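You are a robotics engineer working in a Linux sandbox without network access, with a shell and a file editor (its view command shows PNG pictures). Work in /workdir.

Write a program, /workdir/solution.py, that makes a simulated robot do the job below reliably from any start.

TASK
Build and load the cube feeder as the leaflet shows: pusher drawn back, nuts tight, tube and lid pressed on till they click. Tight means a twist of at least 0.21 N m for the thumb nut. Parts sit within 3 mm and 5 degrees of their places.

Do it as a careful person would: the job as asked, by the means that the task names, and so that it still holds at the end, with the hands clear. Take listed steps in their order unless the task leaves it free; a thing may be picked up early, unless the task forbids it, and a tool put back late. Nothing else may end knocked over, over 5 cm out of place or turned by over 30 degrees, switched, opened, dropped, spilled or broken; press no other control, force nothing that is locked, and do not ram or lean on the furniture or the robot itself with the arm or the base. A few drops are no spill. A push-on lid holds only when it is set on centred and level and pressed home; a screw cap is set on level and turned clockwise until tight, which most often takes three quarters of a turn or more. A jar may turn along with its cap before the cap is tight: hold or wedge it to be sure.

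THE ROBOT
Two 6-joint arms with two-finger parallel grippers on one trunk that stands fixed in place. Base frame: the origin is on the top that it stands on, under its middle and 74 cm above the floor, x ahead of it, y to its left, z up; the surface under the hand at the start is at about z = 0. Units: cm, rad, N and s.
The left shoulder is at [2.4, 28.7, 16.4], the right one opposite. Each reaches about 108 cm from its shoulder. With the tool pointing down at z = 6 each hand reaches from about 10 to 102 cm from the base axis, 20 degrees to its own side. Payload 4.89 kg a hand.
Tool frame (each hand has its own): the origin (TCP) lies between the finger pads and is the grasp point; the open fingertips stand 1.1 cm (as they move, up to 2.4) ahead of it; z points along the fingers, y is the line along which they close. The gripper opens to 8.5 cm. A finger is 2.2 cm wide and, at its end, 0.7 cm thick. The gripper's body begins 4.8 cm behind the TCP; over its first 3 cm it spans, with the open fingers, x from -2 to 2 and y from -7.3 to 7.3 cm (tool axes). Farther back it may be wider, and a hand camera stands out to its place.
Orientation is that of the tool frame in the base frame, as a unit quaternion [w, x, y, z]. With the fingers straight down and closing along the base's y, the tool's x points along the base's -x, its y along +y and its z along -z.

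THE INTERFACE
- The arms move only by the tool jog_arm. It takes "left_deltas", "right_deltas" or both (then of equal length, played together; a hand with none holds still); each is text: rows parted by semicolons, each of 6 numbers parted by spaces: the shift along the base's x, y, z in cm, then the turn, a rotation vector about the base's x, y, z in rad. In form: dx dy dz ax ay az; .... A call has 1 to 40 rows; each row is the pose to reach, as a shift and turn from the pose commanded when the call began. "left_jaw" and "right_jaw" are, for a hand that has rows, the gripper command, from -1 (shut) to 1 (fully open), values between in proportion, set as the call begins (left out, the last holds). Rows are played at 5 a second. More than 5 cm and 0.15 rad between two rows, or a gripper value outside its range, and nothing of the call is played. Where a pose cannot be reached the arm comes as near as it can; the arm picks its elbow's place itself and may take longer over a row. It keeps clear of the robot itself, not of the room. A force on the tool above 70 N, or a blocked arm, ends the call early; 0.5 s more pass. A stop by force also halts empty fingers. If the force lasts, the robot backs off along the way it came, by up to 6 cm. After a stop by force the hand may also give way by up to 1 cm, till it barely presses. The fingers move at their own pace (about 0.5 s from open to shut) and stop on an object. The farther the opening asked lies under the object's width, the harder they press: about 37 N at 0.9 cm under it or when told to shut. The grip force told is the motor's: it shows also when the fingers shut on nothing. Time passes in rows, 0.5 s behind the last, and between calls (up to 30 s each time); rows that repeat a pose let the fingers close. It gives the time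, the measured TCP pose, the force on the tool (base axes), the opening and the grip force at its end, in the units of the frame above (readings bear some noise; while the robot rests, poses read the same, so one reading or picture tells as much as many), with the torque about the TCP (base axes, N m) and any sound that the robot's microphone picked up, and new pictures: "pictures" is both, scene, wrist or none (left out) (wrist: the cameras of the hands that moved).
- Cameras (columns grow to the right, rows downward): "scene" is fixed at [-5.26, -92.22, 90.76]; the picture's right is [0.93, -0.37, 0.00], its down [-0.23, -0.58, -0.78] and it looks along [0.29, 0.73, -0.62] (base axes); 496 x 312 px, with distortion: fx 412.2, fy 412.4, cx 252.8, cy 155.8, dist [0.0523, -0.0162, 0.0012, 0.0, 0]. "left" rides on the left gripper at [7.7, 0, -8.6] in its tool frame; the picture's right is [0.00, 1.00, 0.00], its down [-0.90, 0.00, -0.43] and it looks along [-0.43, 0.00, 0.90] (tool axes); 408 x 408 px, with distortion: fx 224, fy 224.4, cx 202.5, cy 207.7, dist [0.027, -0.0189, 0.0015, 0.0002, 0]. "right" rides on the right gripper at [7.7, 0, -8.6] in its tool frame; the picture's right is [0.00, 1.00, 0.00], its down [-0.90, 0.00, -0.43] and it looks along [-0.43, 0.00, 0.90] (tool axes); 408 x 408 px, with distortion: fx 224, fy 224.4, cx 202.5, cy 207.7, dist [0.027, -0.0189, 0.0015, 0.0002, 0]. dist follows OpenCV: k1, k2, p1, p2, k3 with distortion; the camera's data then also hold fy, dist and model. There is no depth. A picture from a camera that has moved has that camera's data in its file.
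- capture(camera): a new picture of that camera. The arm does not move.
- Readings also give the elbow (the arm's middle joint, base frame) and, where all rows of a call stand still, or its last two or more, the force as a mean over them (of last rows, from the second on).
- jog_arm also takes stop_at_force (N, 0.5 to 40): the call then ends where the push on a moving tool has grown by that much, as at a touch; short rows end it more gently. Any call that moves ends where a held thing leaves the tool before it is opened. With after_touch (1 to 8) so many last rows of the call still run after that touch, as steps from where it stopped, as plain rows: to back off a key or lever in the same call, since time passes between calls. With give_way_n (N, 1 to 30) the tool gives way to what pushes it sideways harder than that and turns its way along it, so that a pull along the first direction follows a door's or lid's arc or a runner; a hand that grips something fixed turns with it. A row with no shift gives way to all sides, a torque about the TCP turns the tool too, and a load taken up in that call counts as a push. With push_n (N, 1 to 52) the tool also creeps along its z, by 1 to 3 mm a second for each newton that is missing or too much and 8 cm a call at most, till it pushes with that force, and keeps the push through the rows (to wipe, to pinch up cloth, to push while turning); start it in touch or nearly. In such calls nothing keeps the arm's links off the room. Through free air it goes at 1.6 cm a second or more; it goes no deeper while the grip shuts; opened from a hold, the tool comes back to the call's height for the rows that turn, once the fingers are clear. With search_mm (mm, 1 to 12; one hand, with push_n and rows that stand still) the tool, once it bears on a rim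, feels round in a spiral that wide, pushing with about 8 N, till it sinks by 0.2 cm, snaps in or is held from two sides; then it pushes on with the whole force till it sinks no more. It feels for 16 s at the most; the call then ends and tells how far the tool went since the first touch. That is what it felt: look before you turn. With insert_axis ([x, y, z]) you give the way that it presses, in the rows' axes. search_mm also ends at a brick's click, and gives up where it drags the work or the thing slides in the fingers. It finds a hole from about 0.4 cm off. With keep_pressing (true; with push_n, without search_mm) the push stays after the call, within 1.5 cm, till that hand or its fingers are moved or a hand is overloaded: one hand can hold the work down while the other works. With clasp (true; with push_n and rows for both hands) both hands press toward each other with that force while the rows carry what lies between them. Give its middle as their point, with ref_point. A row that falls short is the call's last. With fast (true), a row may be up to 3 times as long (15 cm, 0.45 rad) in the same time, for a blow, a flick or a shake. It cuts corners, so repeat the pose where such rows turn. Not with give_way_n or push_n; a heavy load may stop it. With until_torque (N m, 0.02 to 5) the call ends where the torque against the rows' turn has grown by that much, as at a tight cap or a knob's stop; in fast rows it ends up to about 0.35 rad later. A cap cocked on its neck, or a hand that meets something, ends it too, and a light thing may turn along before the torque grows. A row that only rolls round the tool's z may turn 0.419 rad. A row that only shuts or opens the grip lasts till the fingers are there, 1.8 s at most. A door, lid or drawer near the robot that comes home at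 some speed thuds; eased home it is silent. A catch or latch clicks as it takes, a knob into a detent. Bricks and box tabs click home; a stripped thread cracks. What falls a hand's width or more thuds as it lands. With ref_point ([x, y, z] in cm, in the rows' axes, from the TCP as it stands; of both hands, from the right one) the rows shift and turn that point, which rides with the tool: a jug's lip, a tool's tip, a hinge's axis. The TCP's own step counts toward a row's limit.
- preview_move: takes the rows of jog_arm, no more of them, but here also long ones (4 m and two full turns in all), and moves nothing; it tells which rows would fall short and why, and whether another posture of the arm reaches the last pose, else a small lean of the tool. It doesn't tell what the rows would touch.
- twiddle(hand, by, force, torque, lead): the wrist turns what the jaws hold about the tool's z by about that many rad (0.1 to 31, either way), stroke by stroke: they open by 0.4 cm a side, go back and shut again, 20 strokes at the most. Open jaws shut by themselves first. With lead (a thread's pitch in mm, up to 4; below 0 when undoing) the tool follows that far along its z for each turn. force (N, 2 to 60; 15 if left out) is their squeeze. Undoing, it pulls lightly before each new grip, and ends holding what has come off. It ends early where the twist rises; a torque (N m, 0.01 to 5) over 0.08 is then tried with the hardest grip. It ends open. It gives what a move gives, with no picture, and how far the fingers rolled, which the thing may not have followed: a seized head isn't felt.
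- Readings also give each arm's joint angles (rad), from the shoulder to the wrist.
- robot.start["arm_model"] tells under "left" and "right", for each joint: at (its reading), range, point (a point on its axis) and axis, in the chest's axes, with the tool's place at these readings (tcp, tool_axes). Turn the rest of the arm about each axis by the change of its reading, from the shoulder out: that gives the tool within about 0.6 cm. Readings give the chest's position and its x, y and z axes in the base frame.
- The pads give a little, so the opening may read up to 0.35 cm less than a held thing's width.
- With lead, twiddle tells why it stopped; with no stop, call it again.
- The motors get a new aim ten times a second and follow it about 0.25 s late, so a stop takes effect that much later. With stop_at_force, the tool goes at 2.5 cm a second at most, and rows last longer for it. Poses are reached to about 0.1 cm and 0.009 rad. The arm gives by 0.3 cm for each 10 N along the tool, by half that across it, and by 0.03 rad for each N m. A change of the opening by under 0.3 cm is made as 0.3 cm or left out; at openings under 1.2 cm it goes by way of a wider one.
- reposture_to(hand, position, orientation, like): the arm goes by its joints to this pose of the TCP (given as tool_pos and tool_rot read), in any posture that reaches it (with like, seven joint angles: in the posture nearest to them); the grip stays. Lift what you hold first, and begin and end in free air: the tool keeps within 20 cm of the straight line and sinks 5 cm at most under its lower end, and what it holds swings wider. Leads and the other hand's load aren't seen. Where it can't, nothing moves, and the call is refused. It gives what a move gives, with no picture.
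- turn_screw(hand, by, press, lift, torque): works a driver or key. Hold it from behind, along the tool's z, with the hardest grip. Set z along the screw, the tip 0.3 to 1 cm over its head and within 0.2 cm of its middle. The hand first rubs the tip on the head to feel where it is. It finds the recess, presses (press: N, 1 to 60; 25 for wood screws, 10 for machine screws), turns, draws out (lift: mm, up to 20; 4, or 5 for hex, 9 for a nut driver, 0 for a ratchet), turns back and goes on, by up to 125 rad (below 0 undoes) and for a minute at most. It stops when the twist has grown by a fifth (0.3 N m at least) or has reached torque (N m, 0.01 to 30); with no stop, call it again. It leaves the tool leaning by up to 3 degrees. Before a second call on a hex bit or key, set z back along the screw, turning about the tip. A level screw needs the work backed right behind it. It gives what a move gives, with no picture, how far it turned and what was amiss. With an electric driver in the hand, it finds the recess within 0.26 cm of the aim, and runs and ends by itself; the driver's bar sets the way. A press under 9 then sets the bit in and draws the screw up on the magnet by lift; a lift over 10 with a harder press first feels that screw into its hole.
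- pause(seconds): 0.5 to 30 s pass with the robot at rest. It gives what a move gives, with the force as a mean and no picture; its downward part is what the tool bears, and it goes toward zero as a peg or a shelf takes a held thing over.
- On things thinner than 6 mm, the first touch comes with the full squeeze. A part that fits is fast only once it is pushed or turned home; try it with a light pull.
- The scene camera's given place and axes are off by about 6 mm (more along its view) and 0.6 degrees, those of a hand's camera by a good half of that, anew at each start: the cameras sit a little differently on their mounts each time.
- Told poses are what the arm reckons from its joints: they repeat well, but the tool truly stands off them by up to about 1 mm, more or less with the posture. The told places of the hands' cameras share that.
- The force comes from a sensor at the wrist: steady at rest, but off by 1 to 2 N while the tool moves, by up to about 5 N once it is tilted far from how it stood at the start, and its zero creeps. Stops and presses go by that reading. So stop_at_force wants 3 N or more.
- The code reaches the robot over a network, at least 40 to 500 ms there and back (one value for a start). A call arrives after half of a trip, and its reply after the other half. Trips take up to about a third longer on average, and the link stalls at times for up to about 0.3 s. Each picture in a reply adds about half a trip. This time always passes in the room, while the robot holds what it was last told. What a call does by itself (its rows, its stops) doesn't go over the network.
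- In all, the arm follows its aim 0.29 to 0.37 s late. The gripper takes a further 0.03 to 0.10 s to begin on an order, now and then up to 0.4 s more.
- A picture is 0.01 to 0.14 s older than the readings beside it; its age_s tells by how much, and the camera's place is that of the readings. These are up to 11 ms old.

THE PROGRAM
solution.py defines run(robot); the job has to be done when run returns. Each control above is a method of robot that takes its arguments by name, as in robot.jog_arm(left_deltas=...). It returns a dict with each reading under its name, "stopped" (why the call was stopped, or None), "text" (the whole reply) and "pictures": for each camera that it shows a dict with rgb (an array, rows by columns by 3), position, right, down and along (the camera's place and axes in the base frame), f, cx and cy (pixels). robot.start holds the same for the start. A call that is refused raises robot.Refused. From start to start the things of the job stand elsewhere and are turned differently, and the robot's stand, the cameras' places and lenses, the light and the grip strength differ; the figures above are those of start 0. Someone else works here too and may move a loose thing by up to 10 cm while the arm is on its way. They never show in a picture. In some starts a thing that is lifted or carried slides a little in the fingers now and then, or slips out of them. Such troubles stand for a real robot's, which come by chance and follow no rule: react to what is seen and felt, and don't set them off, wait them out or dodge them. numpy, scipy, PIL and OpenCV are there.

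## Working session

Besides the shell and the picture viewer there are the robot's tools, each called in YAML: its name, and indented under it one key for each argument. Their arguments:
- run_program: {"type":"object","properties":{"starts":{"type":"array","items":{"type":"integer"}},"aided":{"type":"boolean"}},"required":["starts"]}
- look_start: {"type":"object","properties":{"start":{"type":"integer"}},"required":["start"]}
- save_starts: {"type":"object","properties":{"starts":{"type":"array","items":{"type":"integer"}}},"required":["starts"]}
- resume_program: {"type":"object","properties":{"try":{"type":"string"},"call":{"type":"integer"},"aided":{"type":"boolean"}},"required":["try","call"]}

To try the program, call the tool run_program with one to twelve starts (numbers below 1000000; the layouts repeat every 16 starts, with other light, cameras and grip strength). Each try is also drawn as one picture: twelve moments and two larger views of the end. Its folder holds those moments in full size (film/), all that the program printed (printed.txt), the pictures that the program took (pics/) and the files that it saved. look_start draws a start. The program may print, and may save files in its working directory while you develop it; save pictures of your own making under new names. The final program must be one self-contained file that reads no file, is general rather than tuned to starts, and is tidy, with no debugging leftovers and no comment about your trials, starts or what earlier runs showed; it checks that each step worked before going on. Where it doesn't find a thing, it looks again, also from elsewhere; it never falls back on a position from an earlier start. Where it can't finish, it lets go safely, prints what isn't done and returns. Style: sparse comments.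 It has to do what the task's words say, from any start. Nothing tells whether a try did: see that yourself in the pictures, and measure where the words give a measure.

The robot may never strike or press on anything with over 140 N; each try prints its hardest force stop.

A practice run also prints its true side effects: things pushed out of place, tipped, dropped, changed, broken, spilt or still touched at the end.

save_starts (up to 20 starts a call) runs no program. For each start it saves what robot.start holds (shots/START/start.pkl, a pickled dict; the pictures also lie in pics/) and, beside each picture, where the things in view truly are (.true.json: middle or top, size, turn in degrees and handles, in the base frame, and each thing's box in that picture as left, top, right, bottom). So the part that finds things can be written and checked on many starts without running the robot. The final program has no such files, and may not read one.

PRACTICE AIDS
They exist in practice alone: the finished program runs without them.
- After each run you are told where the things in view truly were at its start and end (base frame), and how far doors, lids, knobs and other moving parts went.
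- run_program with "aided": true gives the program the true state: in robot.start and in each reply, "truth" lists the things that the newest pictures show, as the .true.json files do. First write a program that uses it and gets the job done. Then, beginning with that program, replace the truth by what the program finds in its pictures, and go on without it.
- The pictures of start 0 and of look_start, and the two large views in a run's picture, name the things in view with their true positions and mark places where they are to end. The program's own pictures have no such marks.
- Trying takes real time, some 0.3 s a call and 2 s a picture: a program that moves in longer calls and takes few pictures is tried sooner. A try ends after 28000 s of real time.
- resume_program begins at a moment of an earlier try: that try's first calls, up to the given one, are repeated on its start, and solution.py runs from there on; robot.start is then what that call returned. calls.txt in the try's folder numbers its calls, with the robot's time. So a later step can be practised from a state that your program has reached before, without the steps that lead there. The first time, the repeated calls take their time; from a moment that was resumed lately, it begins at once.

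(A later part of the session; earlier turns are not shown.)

run_program:
  starts: [15,37,19,24,29,18]

```text
start 15: the program ran to its end; ended at 609 s after 334 calls; force stops 0; side effects: none; picture: runs/024_start15/film.png
truly, at the start (base frame, cm): feeder base middle [37.0, -4.3, 3.8], turned -90.0 degrees; pusher middle [46.5, 14.6, 3.7], turned -26.0 degrees; bridge plate middle [28.7, 16.7, 2.1], turned -169.0 degrees; test cube middle [26.6, -29.2, 2.5], turned -24.0 degrees; test cube middle [45.6, -22.9, 2.5], turned 54.0 degrees; test cube middle [42.2, -30.5, 2.5], turned 40.0 degrees; thumb nut middle [25.2, 0.6, 2.0], turned 56.0 degrees; thumb nut middle [46.4, 7.0, 2.0], turned 44.0 degrees; cube tube middle [47.0, -2.5, 4.5], turned 71.0 degrees; tube lid middle [34.7, -33.5, 2.1], turned 0.0 degrees; feeder leaflet middle [62.9, -9.6, 13.3], turned -92.0 degrees; blue plug middle [54.2, 32.7, 0.7], turned -15.0 degrees; blue plug middle [50.8, 32.7, 0.7], turned -176.0 degrees; green plug middle [47.2, 32.7, 0.7], turned -5.0 degrees; green plug middle [43.8, 32.7, 0.7], turned -64.0 degrees; white plug middle [40.2, 32.7, 0.7], turned -5.0 degrees
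truly, at the end (base frame, cm): feeder base middle [37.0, -4.1, 3.8], turned -91.0 degrees; pusher middle [37.0, -0.3, 4.7], turned -90.0 degrees; bridge plate middle [36.9, -5.2, 5.8], turned 89.0 degrees; test cube middle [37.1, -5.1, 3.5], turned -1.0 degrees; test cube middle [36.9, -5.3, 8.4], turned 0.0 degrees; thumb nut middle [40.9, -5.3, 6.4], turned -22.0 degrees; thumb nut middle [33.0, -5.3, 6.4], turned -79.0 degrees; cube tube middle [36.9, -5.2, 9.0], turned 89.0 degrees; tube lid middle [36.9, -5.2, 12.8], turned -1.0 degrees; white lead middle [38.5, 44.4, 0.2]; green lead middle [45.5, 44.4, 0.2]; red lead middle [31.5, 44.5, 0.2]; white plug middle [40.2, 32.7, 0.7], turned -5.0 degrees; white plug middle [36.8, 32.7, 0.7], turned -64.0 degrees; green plug middle [43.8, 32.7, 0.7], turned -64.0 degrees; green t-shirt middle [34.0, -59.3, 2.5], its own corners (two of the hem, then the upper outer ends) [[37.8, -60.8, 0.2], [33.7, -55.9, 3.9], [31.8, -48.6, 1.8], [39.2, -69.8, 0.1]], the middle of its top edge [22.1, -54.0, 0.5], 23% lying open
[c37] the pusher is not where it was
The feeder is built and loaded.

start 37: the program ran to its end; ended at 1979 s after 865 calls; force stops 0; side effects: none; picture: runs/024_start37/film.png
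truly, at the start (base frame, cm): feeder base middle [37.0, -15.0, 3.8], turned -90.0 degrees; pusher middle [39.6, 7.2, 3.7], turned -127.0 degrees; bridge plate middle [30.2, 16.1, 0.9], turned 96.0 degrees; test cube middle [31.9, -42.8, 2.5], turned -92.0 degrees; test cube middle [48.2, -11.5, 2.5], turned -63.0 degrees; test cube middle [44.0, -42.1, 2.5], turned 25.0 degrees; thumb nut middle [25.9, -4.8, 2.0], turned 16.0 degrees; thumb nut middle [22.2, 7.2, 1.5], turned 94.0 degrees; cube tube middle [46.8, -2.8, 4.5], turned -85.0 degrees; tube lid middle [50.1, -42.0, 2.2], turned 100.0 degrees; feeder leaflet middle [63.0, -14.2, 13.3], turned -91.0 degrees; blue plug middle [54.2, 22.7, 0.7], turned -15.0 degrees; blue plug middle [50.8, 22.7, 0.7], turned -176.0 degrees; green plug middle [47.2, 22.7, 0.7], turned -5.0 degrees; green plug middle [43.7, 22.7, 0.7], turned -64.0 degrees; white plug middle [40.2, 22.7, 0.7], turned -5.0 degrees
truly, at the end (base frame, cm): feeder base middle [37.0, -15.0, 3.8], turned -90.0 degrees; pusher middle [37.0, -11.1, 4.7], turned -90.0 degrees; bridge plate middle [37.0, -16.1, 5.8], turned 90.0 degrees; test cube middle [31.9, -42.8, 2.5], turned -92.0 degrees; test cube middle [48.2, -11.5, 2.5], turned -63.0 degrees; test cube middle [44.0, -42.1, 2.5], turned 25.0 degrees; thumb nut middle [41.0, -16.2, 6.4], turned -45.0 degrees; thumb nut middle [22.2, 7.2, 1.5], turned 94.0 degrees; cube tube middle [46.8, -2.8, 4.5], turned -85.0 degrees; tube lid middle [50.1, -42.0, 2.2], turned 100.0 degrees; white lead middle [38.5, 34.5, 0.2]; green lead middle [45.5, 34.5, 0.2]; red lead middle [31.5, 34.5, 0.2]; blue lead middle [52.5, 34.5, 0.2]; yellow lead middle [24.5, 34.4, 0.2]; white plug middle [40.2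, 22.7, 0.7], turned -5.0 degrees
[c74] the pusher has moved
[c219] the second nut is not where it was
[c266] the second nut is nowhere to be seen
[c312] the second nut is nowhere to be seen
Not done: second nut, tube, red cube, yellow cube, green cube, lid. Stopped because the second nut is nowhere to be seen.

start 19: the program ran to its end; ended at 844 s after 427 calls; force stops 0; side effects: none; picture: runs/024_start19/film.png
truly, at the start (base frame, cm): feeder base middle [42.0, 2.5, 3.8], turned 178.0 degrees; pusher middle [28.4, 2.4, 3.7], turned 87.0 degrees; bridge plate middle [24.0, 22.7, 1.7], turned -40.0 degrees; test cube middle [40.3, -35.8, 1.3], turned 17.0 degrees; test cube middle [51.9, -22.1, 1.3], turned 83.0 degrees; test cube middle [30.4, -32.9, 2.5], turned -43.0 degrees; thumb nut middle [38.5, 14.7, 2.0], turned -72.0 degrees; thumb nut middle [43.9, 24.2, 1.0], turned -16.0 degrees; cube tube middle [34.4, -23.4, 4.5], turned 126.0 degrees; tube lid middle [23.1, -29.1, 2.3], turned -110.0 degrees; feeder leaflet middle [63.0, -5.0, 13.3], turned -90.0 degrees; blue plug middle [50.8, 32.7, 0.7], turned -176.0 degrees; blue plug middle [54.2, 32.7, 0.7], turned -15.0 degrees; green plug middle [47.2, 32.7, 0.7], turned -5.0 degrees; green plug middle [43.8, 32.7, 0.7], turned -64.0 degrees; white plug middle [40.2, 32.7, 0.7], turned -5.0 degrees
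truly, at the end (base frame, cm): feeder base middle [42.1, 2.5, 3.8], turned 178.0 degrees; pusher middle [45.9, 2.4, 4.7], turned 178.0 degrees; bridge plate middle [40.9, 2.5, 5.8], turned -2.0 degrees; test cube middle [41.0, 2.6, 6.0], turned 87.0 degrees; test cube middle [40.9, 2.4, 8.4], turned -3.0 degrees; thumb nut middle [40.7, -1.5, 6.4], turned -138.0 degrees; thumb nut middle [41.0, 6.5, 6.4], turned -67.0 degrees; cube tube middle [40.9, 2.5, 9.0], turned 87.0 degrees; tube lid middle [40.9, 2.5, 12.8], turned -92.0 degrees; red lead middle [31.5, 44.5, 0.2]; white plug middle [40.2, 32.7, 0.7], turned -5.0 degrees; white plug middle [36.8, 32.7, 0.7], turned -64.0 degrees; green plug middle [43.8, 32.7, 0.7], turned -64.0 degrees; green t-shirt middle [34.0, -59.3, 2.5], its own corners (two of the hem, then the upper outer ends) [[37.8, -60.8, 0.2], [33.7, -55.9, 3.9], [31.8, -48.6, 1.8], [39.2, -69.8, 0.1]], the middle of its top edge [22.1, -54.0, 0.5], 23% lying open; red plug middle [33.2, 32.7, 0.7], turned -4.0 degrees; red plug middle [29.8, 32.7, 0.7], turned -84.0 degrees
[c56] the pusher did not go in
[c86] the pusher did not go in
The feeder is built and loaded.

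start 24: the program ran to its end; ended at 666 s after 377 calls; force stops 0; side effects: none; picture: runs/024_start24/film.png
truly, at the start (base frame, cm): feeder base middle [33.5, 0.4, 3.8], turned -19.0 degrees; pusher middle [32.9, 32.8, 1.4], turned 161.0 degrees; bridge plate middle [45.8, 26.3, 2.1], turned 68.0 degrees; test cube middle [36.5, -26.7, 2.5], turned -135.0 degrees; test cube middle [34.0, -14.5, 2.5], turned -98.0 degrees; test cube middle [49.6, -26.7, 2.5], turned 72.0 degrees; thumb nut middle [23.1, 21.7, 1.3], turned -74.0 degrees; thumb nut middle [45.2, 16.5, 2.0], turned 75.0 degrees; cube tube middle [49.2, -8.2, 4.5], turned -175.0 degrees; tube lid middle [23.2, -21.8, 2.3], turned -59.0 degrees; feeder leaflet middle [63.3, 1.2, 13.3], turned -91.0 degrees; blue plug middle [50.8, 37.7, 0.7], turned -176.0 degrees; blue plug middle [54.2, 37.7, 0.7], turned -15.0 degrees; green plug middle [47.2, 37.7, 0.7], turned -5.0 degrees; green plug middle [43.8, 37.7, 0.7], turned -64.0 degrees; white plug middle [40.2, 37.7, 0.7], turned -4.0 degrees
truly, at the end (base frame, cm): feeder base middle [33.4, 0.4, 3.8], turned -18.0 degrees; pusher middle [29.7, 1.7, 4.7], turned -18.0 degrees; bridge plate middle [34.5, 0.0, 5.8], turned 162.0 degrees; test cube middle [34.5, 0.3, 3.5], turned 162.0 degrees; test cube middle [34.7, 0.1, 6.0], turned -109.0 degrees; test cube middle [34.5, 0.0, 8.4], turned 74.0 degrees; thumb nut middle [33.3, -3.7, 6.4], turned -125.0 degrees; thumb nut middle [35.8, 3.9, 6.4], turned 29.0 degrees; cube tube middle [34.5, 0.0, 9.0], turned 161.0 degrees; tube lid middle [34.5, 0.0, 12.8], turned -109.0 degrees; green t-shirt middle [34.0, -54.3, 2.5], its own corners (two of the hem, then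 the upper outer ends) [[37.8, -55.8, 0.2], [33.7, -50.9, 3.9], [31.8, -43.6, 1.8], [39.2, -64.8, 0.1]], the middle of its top edge [22.1, -49.0, 0.5], 23% lying open; white plug middle [40.2, 37.7, 0.7], turned -4.0 degrees; white plug middle [36.8, 37.7, 0.7], turned -167.0 degrees; green plug middle [43.8, 37.7, 0.7], turned -64.0 degrees; white lead middle [38.5, 49.5, 0.2]; green lead middle [45.5, 49.4, 0.2]
The feeder is built and loaded.

start 29: the program ran to its end; ended at 739 s after 397 calls; force stops 0; side effects: none; picture: runs/024_start29/film.png
truly, at the start (base frame, cm): feeder base middle [36.0, -15.8, 3.8], turned -90.0 degrees; pusher middle [43.3, -1.6, 3.7], turned 68.0 degrees; bridge plate middle [27.2, 14.4, 1.7], turned 113.0 degrees; test cube middle [36.7, -43.3, 2.5], turned 38.0 degrees; test cube middle [35.6, -31.0, 2.5], turned -122.0 degrees; test cube middle [27.5, -42.0, 2.5], turned 7.0 degrees; thumb nut middle [45.1, -14.8, 2.0], turned 137.0 degrees; thumb nut middle [36.6, 2.8, 2.0], turned 157.0 degrees; cube tube middle [48.4, -25.7, 4.5], turned -151.0 degrees; tube lid middle [46.3, -38.5, 2.5], turned 34.0 degrees; feeder leaflet middle [62.5, -13.4, 13.3], turned -90.0 degrees; blue plug middle [54.2, 22.7, 0.7], turned -15.0 degrees; blue plug middle [50.8, 22.7, 0.7], turned -176.0 degrees; green plug middle [47.2, 22.7, 0.7], turned -5.0 degrees; green plug middle [43.7, 22.7, 0.7], turned -64.0 degrees; white plug middle [40.2, 22.7, 0.7], turned -5.0 degrees
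truly, at the end (base frame, cm): feeder base middle [36.0, -15.7, 3.8], turned -90.0 degrees; pusher middle [36.0, -11.8, 4.7], turned -90.0 degrees; bridge plate middle [36.0, -16.8, 5.8], turned 90.0 degrees; test cube middle [35.8, -16.7, 3.5], turned 0.0 degrees; test cube middle [36.0, -16.8, 6.0], turned -91.0 degrees; test cube middle [36.1, -16.9, 8.4], turned -2.0 degrees; thumb nut middle [40.0, -16.9, 6.4], turned 127.0 degrees; thumb nut middle [32.0, -16.9, 6.4], turned 102.0 degrees; cube tube middle [36.0, -16.8, 9.0], turned 179.0 degrees; tube lid middle [36.0, -16.8, 12.8], turned -1.0 degrees; white lead middle [38.5, 34.5, 0.2]; green lead middle [45.5, 34.5, 0.2]; red lead middle [31.5, 34.5, 0.2]; blue lead middle [52.5, 34.5, 0.2]; yellow lead middle [24.5, 34.4, 0.2]; white plug middle [40.2, 22.7, 0.7], turned -5.0 degrees
[c51] the pusher did not go in
[c181] the second nut has moved
The feeder is built and loaded.

start 18: the program ran to its end; ended at 599 s after 331 calls; force stops 0; side effects: none; picture: runs/024_start18/film.png
truly, at the start (base frame, cm): feeder base middle [28.7, -5.6, 3.8], turned 26.0 degrees; pusher middle [44.4, 22.1, 3.7], turned -37.0 degrees; bridge plate middle [26.4, 18.2, 2.1], turned 23.0 degrees; test cube middle [47.9, -30.5, 2.5], turned -106.0 degrees; test cube middle [38.4, -20.5, 2.5], turned -61.0 degrees; test cube middle [40.7, -28.7, 2.5], turned 106.0 degrees; thumb nut middle [40.7, 15.1, 2.0], turned -73.0 degrees; thumb nut middle [34.8, 12.5, 2.0], turned -64.0 degrees; cube tube middle [46.8, -8.3, 4.5], turned -3.0 degrees; tube lid middle [23.5, -19.5, 2.2], turned 138.0 degrees; feeder leaflet middle [63.0, -5.0, 13.3], turned -90.0 degrees; blue plug middle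 [54.2, 32.7, 0.7], turned -15.0 degrees; blue plug middle [50.8, 32.7, 0.7], turned -176.0 degrees; green plug middle [47.2, 32.7, 0.7], turned -5.0 degrees; green plug middle [43.7, 32.7, 0.7], turned -64.0 degrees; white plug middle [40.2, 32.7, 0.7], turned -5.0 degrees
truly, at the end (base frame, cm): feeder base middle [28.7, -5.6, 3.8], turned 27.0 degrees; pusher middle [25.3, -7.4, 4.7], turned 27.0 degrees; bridge plate middle [29.7, -5.0, 5.8], turned 27.0 degrees; test cube middle [29.7, -5.1, 5.9], turned -62.0 degrees; test cube middle [29.6, -4.9, 8.4], turned 117.0 degrees; thumb nut middle [27.9, -1.5, 6.4], turned -137.0 degrees; thumb nut middle [31.5, -8.6, 6.4], turned -136.0 degrees; cube tube middle [29.7, -5.0, 9.0], turned 27.0 degrees; tube lid middle [29.7, -5.0, 12.8], turned -153.0 degrees; green t-shirt middle [34.0, -59.3, 2.5], its own corners (two of the hem, then the upper outer ends) [[37.8, -60.8, 0.2], [33.8, -55.9, 3.9], [31.8, -48.6, 1.8], [39.2, -69.8, 0.1]], the middle of its top edge [22.1, -54.0, 0.5], 23% lying open
The feeder is built and loaded.
```

```bash
cd /workdir/dev; wc -l p*.py; ls ../runs | tail -12; cat ../runs/024_start37/log.txt | cut -c1-200 | tail -80
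```

```text
  316 p1_geometry.py
  508 p2_vision.py
  376 p3_motion.py
  859 p4_task.py
 2059 total
021_start9
022_start12
022_start14
022_start6
022_start9
023_start12
024_start15
024_start18
024_start19
024_start24
024_start29
024_start37
[c408 v151 910s] sighted second nut False []
[c412 v153 914s] sighted second nut True [(0.4, [37.1, -16.5, 4.2], 19), (0.4, [36.8, -15.8, 7.4], 78)]
[c422 v157 938s] sighted second nut False [(0.38, [13.4, -40.5, 1.4], 54), (0.13, [32.3, -42.8, 1.0], 36)]
[c426 v159 946s] sighted second nut True [(0.37, [36.9, -16.1, 5.1], 4), (0.37, [36.9, -16.1, 5.0], 3)]
[c436 v163 974s] sighted second nut False []
[c440 v165 981s] sighted second nut True [(0.39, [36.7, -15.9, 6.6], 65), (0.35, [36.8, -15.9, 6.5], 61)]
[c450 v169 1006s] sighted second nut False [(0.26, [49.3, -43.2, 0.7], 21), (0.2, [31.9, -43.0, 0.9], 26)]
[c450 v169 1006s] TROUBLE the second nut is nowhere to be seen
[c454 v171 1016s] sighted second nut False []
[c458 v173 1021s] sighted second nut True [(0.39, [37.0, -16.2, 5.2], 18), (0.37, [37.0, -16.2, 5.0], 10)]
[c468 v177 1045s] sighted second nut False []
[c472 v179 1052s] sighted second nut True [(0.39, [36.8, -16.1, 5.7], 24), (0.38, [36.9, -16.0, 5.7], 30)]
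[c482 v183 1082s] sighted second nut False [(0.04, [12.5, -39.2, 0.9], 112), (-0.0, [8.4, -42.5, 1.3], 50)]
[c486 v185 1090s] sighted second nut True [(0.4, [36.9, -15.9, 6.3], 57), (0.4, [36.9, -15.9, 6.3], 57)]
[c496 v189 1118s] sighted second nut False []
[c496 v189 1118s] TROUBLE the second nut is nowhere to be seen
[c500 v191 1125s] sighted second nut False []
[c504 v193 1130s] sighted second nut True [(0.4, [36.8, -15.8, 7.6], 78), (0.38, [37.0, -16.2, 5.2], 19)]
[c514 v197 1155s] sighted second nut False [(0.37, [13.4, -40.8, 1.4], 52)]
[c518 v199 1163s] sighted second nut True [(0.4, [36.9, -16.0, 6.0], 33), (0.39, [36.8, -16.1, 5.1], 26)]
[c528 v203 1190s] sighted second nut False []
[c532 v205 1197s] sighted second nut True [(0.38, [36.4, -16.2, 4.4], 100), (0.36, [36.8, -16.1, 5.0], 30)]
[c542 v209 1224s] sighted second nut False [(0.17, [48.3, -8.7, 2.2], 31)]
[c542 v209 1224s] TROUBLE the second nut is nowhere to be seen
[c546 v211 1233s] sighted second nut False []
[c550 v213 1237s] sighted second nut True [(0.38, [37.0, -16.2, 5.2], 19), (0.38, [37.1, -16.0, 4.8], 34)]
[c560 v217 1262s] sighted second nut False [(0.4, [13.5, -42.2, 1.5], 67), (0.26, [48.7, -11.7, 1.7], 39)]
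[c564 v219 1270s] sighted second nut True [(0.37, [36.8, -16.0, 5.0], 25), (0.37, [36.8, -16.0, 5.0], 24)]
[c574 v223 1298s] sighted second nut False []
[c578 v225 1304s] sighted second nut True [(0.38, [36.9, -15.9, 6.4], 57), (0.35, [36.8, -16.1, 5.0], 29)]
[c588 v229 1331s] sighted second nut False []
[c588 v229 1331s] TROUBLE the second nut is nowhere to be seen
[c592 v231 1342s] sighted second nut False []
[c596 v233 1346s] sighted second nut True [(0.46, [37.1, -16.0, 4.6], 32), (0.38, [37.0, -16.2, 5.1], 18)]
[c606 v237 1370s] sighted second nut False [(0.42, [13.4, -40.4, 1.3], 57)]
[c610 v239 1378s] sighted second nut True [(0.4, [36.9, -16.0, 5.8], 31), (0.38, [36.9, -16.0, 5.2], 17)]
[c620 v243 1407s] sighted second nut False [(0.23, [10.8, -46.5, 2.6], 99), (0.15, [13.2, -41.1, 1.5], 111)]
[c624 v245 1414s] sighted second nut True [(0.39, [36.9, -15.9, 6.5], 58), (0.37, [36.4, -16.2, 4.6], 100)]
[c634 v249 1440s] sighted second nut False [(0.16, [48.3, -9.0, 2.4], 4)]
[c634 v249 1440s] TROUBLE the second nut is nowhere to be seen
[c638 v251 1447s] sighted second nut False []
[c642 v253 1452s] sighted second nut True [(0.41, [36.8, -15.9, 7.8], 78), (0.38, [37.0, -16.2, 5.1], 16)]
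[c652 v257 1479s] sighted second nut False [(0.34, [53.2, 27.0, 1.6], 66), (0.27, [48.9, -11.8, 1.8], 67)]
[c656 v259 1486s] sighted second nut True [(0.39, [37.0, -16.1, 5.3], 25), (0.39, [37.0, -16.1, 5.2], 24)]
[c666 v263 1514s] sighted second nut False []
[c670 v265 1521s] sighted second nut True [(0.36, [36.7, -15.9, 6.7], 65), (0.36, [36.8, -16.1, 5.2], 30)]
[c680 v269 1547s] sighted second nut False [(0.18, [48.3, -8.7, 2.6], 49)]
[c680 v269 1547s] TROUBLE the second nut is nowhere to be seen
[c684 v271 1555s] sighted second nut False []
[c688 v273 1559s] sighted second nut True [(0.4, [36.8, -15.8, 7.4], 78), (0.38, [37.1, -16.0, 4.8], 33)]
[c698 v277 1584s] sighted second nut False [(0.46, [13.4, -41.5, 1.4], 59), (0.26, [48.6, -11.8, 1.2], 31)]
[c702 v279 1592s] sighted second nut True [(0.39, [37.0, -16.1, 5.2], 23), (0.38, [37.0, -16.1, 5.3], 24)]
[c712 v283 1618s] sighted second nut False [(0.25, [11.1, -46.4, 1.3], 86), (0.16, [11.8, -38.7, 1.2], 88)]
[c716 v285 1625s] sighted second nut True [(0.38, [36.4, -16.2, 4.5], 100), (0.37, [36.7, -15.9, 6.6], 65)]
[c726 v289 1652s] sighted second nut False [(0.15, [48.2, -8.7, 2.3], 40)]
[c726 v289 1652s] TROUBLE the second nut is nowhere to be seen
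[c730 v291 1661s] sighted second nut False []
[c734 v293 1666s] sighted second nut True [(0.39, [37.0, -16.1, 5.0], 10), (0.38, [37.1, -15.9, 5.0], 35)]
[c744 v297 1691s] sighted second nut False [(0.37, [50.3, 26.5, 2.2], 74)]
[c748 v299 1698s] sighted second nut True [(0.39, [36.9, -16.0, 5.7], 31), (0.39, [36.8, -16.1, 4.9], 23)]
[c758 v303 1725s] sighted second nut False [(0.31, [9.7, -47.5, 0.8], 96), (-0.03, [11.4, -39.3, 0.1], 33)]
[c762 v305 1732s] sighted second nut True [(0.38, [36.9, -15.9, 6.1], 57), (0.38, [36.9, -15.9, 6.2], 56)]
[c772 v309 1757s] sighted second nut False [(0.29, [48.7, -11.6, 1.3], 31), (0.12, [48.2, -8.5, 2.4], 41)]
[c772 v309 1757s] TROUBLE the second nut is nowhere to be seen
[c776 v311 1765s] sighted second nut False []
[c780 v313 1770s] sighted second nut True [(0.4, [36.8, -15.9, 7.8], 78), (0.38, [37.1, -16.0, 4.9], 35)]
[c790 v317 1794s] sighted second nut False [(0.26, [48.9, -11.8, 1.7], 67)]
[c794 v319 1802s] sighted second nut True [(0.4, [37.0, -16.1, 5.2], 23), (0.38, [36.9, -16.0, 5.7], 35)]
[c804 v323 1829s] sighted second nut False [(0.46, [22.9, 7.0, 2.0], 137)]
[c808 v325 1836s] sighted second nut True [(0.39, [36.9, -15.9, 6.4], 57), (0.38, [36.4, -16.2, 4.5], 100)]
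[c818 v329 1862s] sighted second nut False [(0.2, [54.3, 25.8, 3.0], 105), (0.15, [48.2, -8.6, 2.5], 52)]
[c818 v329 1862s] TROUBLE the second nut is nowhere to be seen
[c822 v331 1871s] sighted second nut False []
[c826 v333 1876s] sighted second nut True [(0.4, [36.8, -15.9, 7.8], 78), (0.4, [37.1, -15.6, 4.3], 98)]
[c836 v337 1900s] sighted second nut False [(0.49, [22.4, 6.9, 2.0], 100), (0.41, [13.4, -40.9, 1.3], 54)]
[c840 v339 1907s] sighted second nut True [(0.41, [36.9, -16.0, 5.9], 33), (0.39, [37.1, -16.1, 5.4], 26)]
[c850 v343 1936s] sighted second nut False [(0.46, [23.0, 7.2, 1.7], 137), (0.28, [10.4, -46.9, 1.5], 94)]
[c854 v345 1944s] sighted second nut True [(0.38, [36.8, -15.9, 6.6], 59), (0.38, [36.9, -16.0, 6.1], 54)]
[c864 v349 1971s] sighted second nut False [(0.14, [59.6, -36.1, 0.7], 66)]
[c864 v349 1971s] TROUBLE the second nut is nowhere to be seen
```

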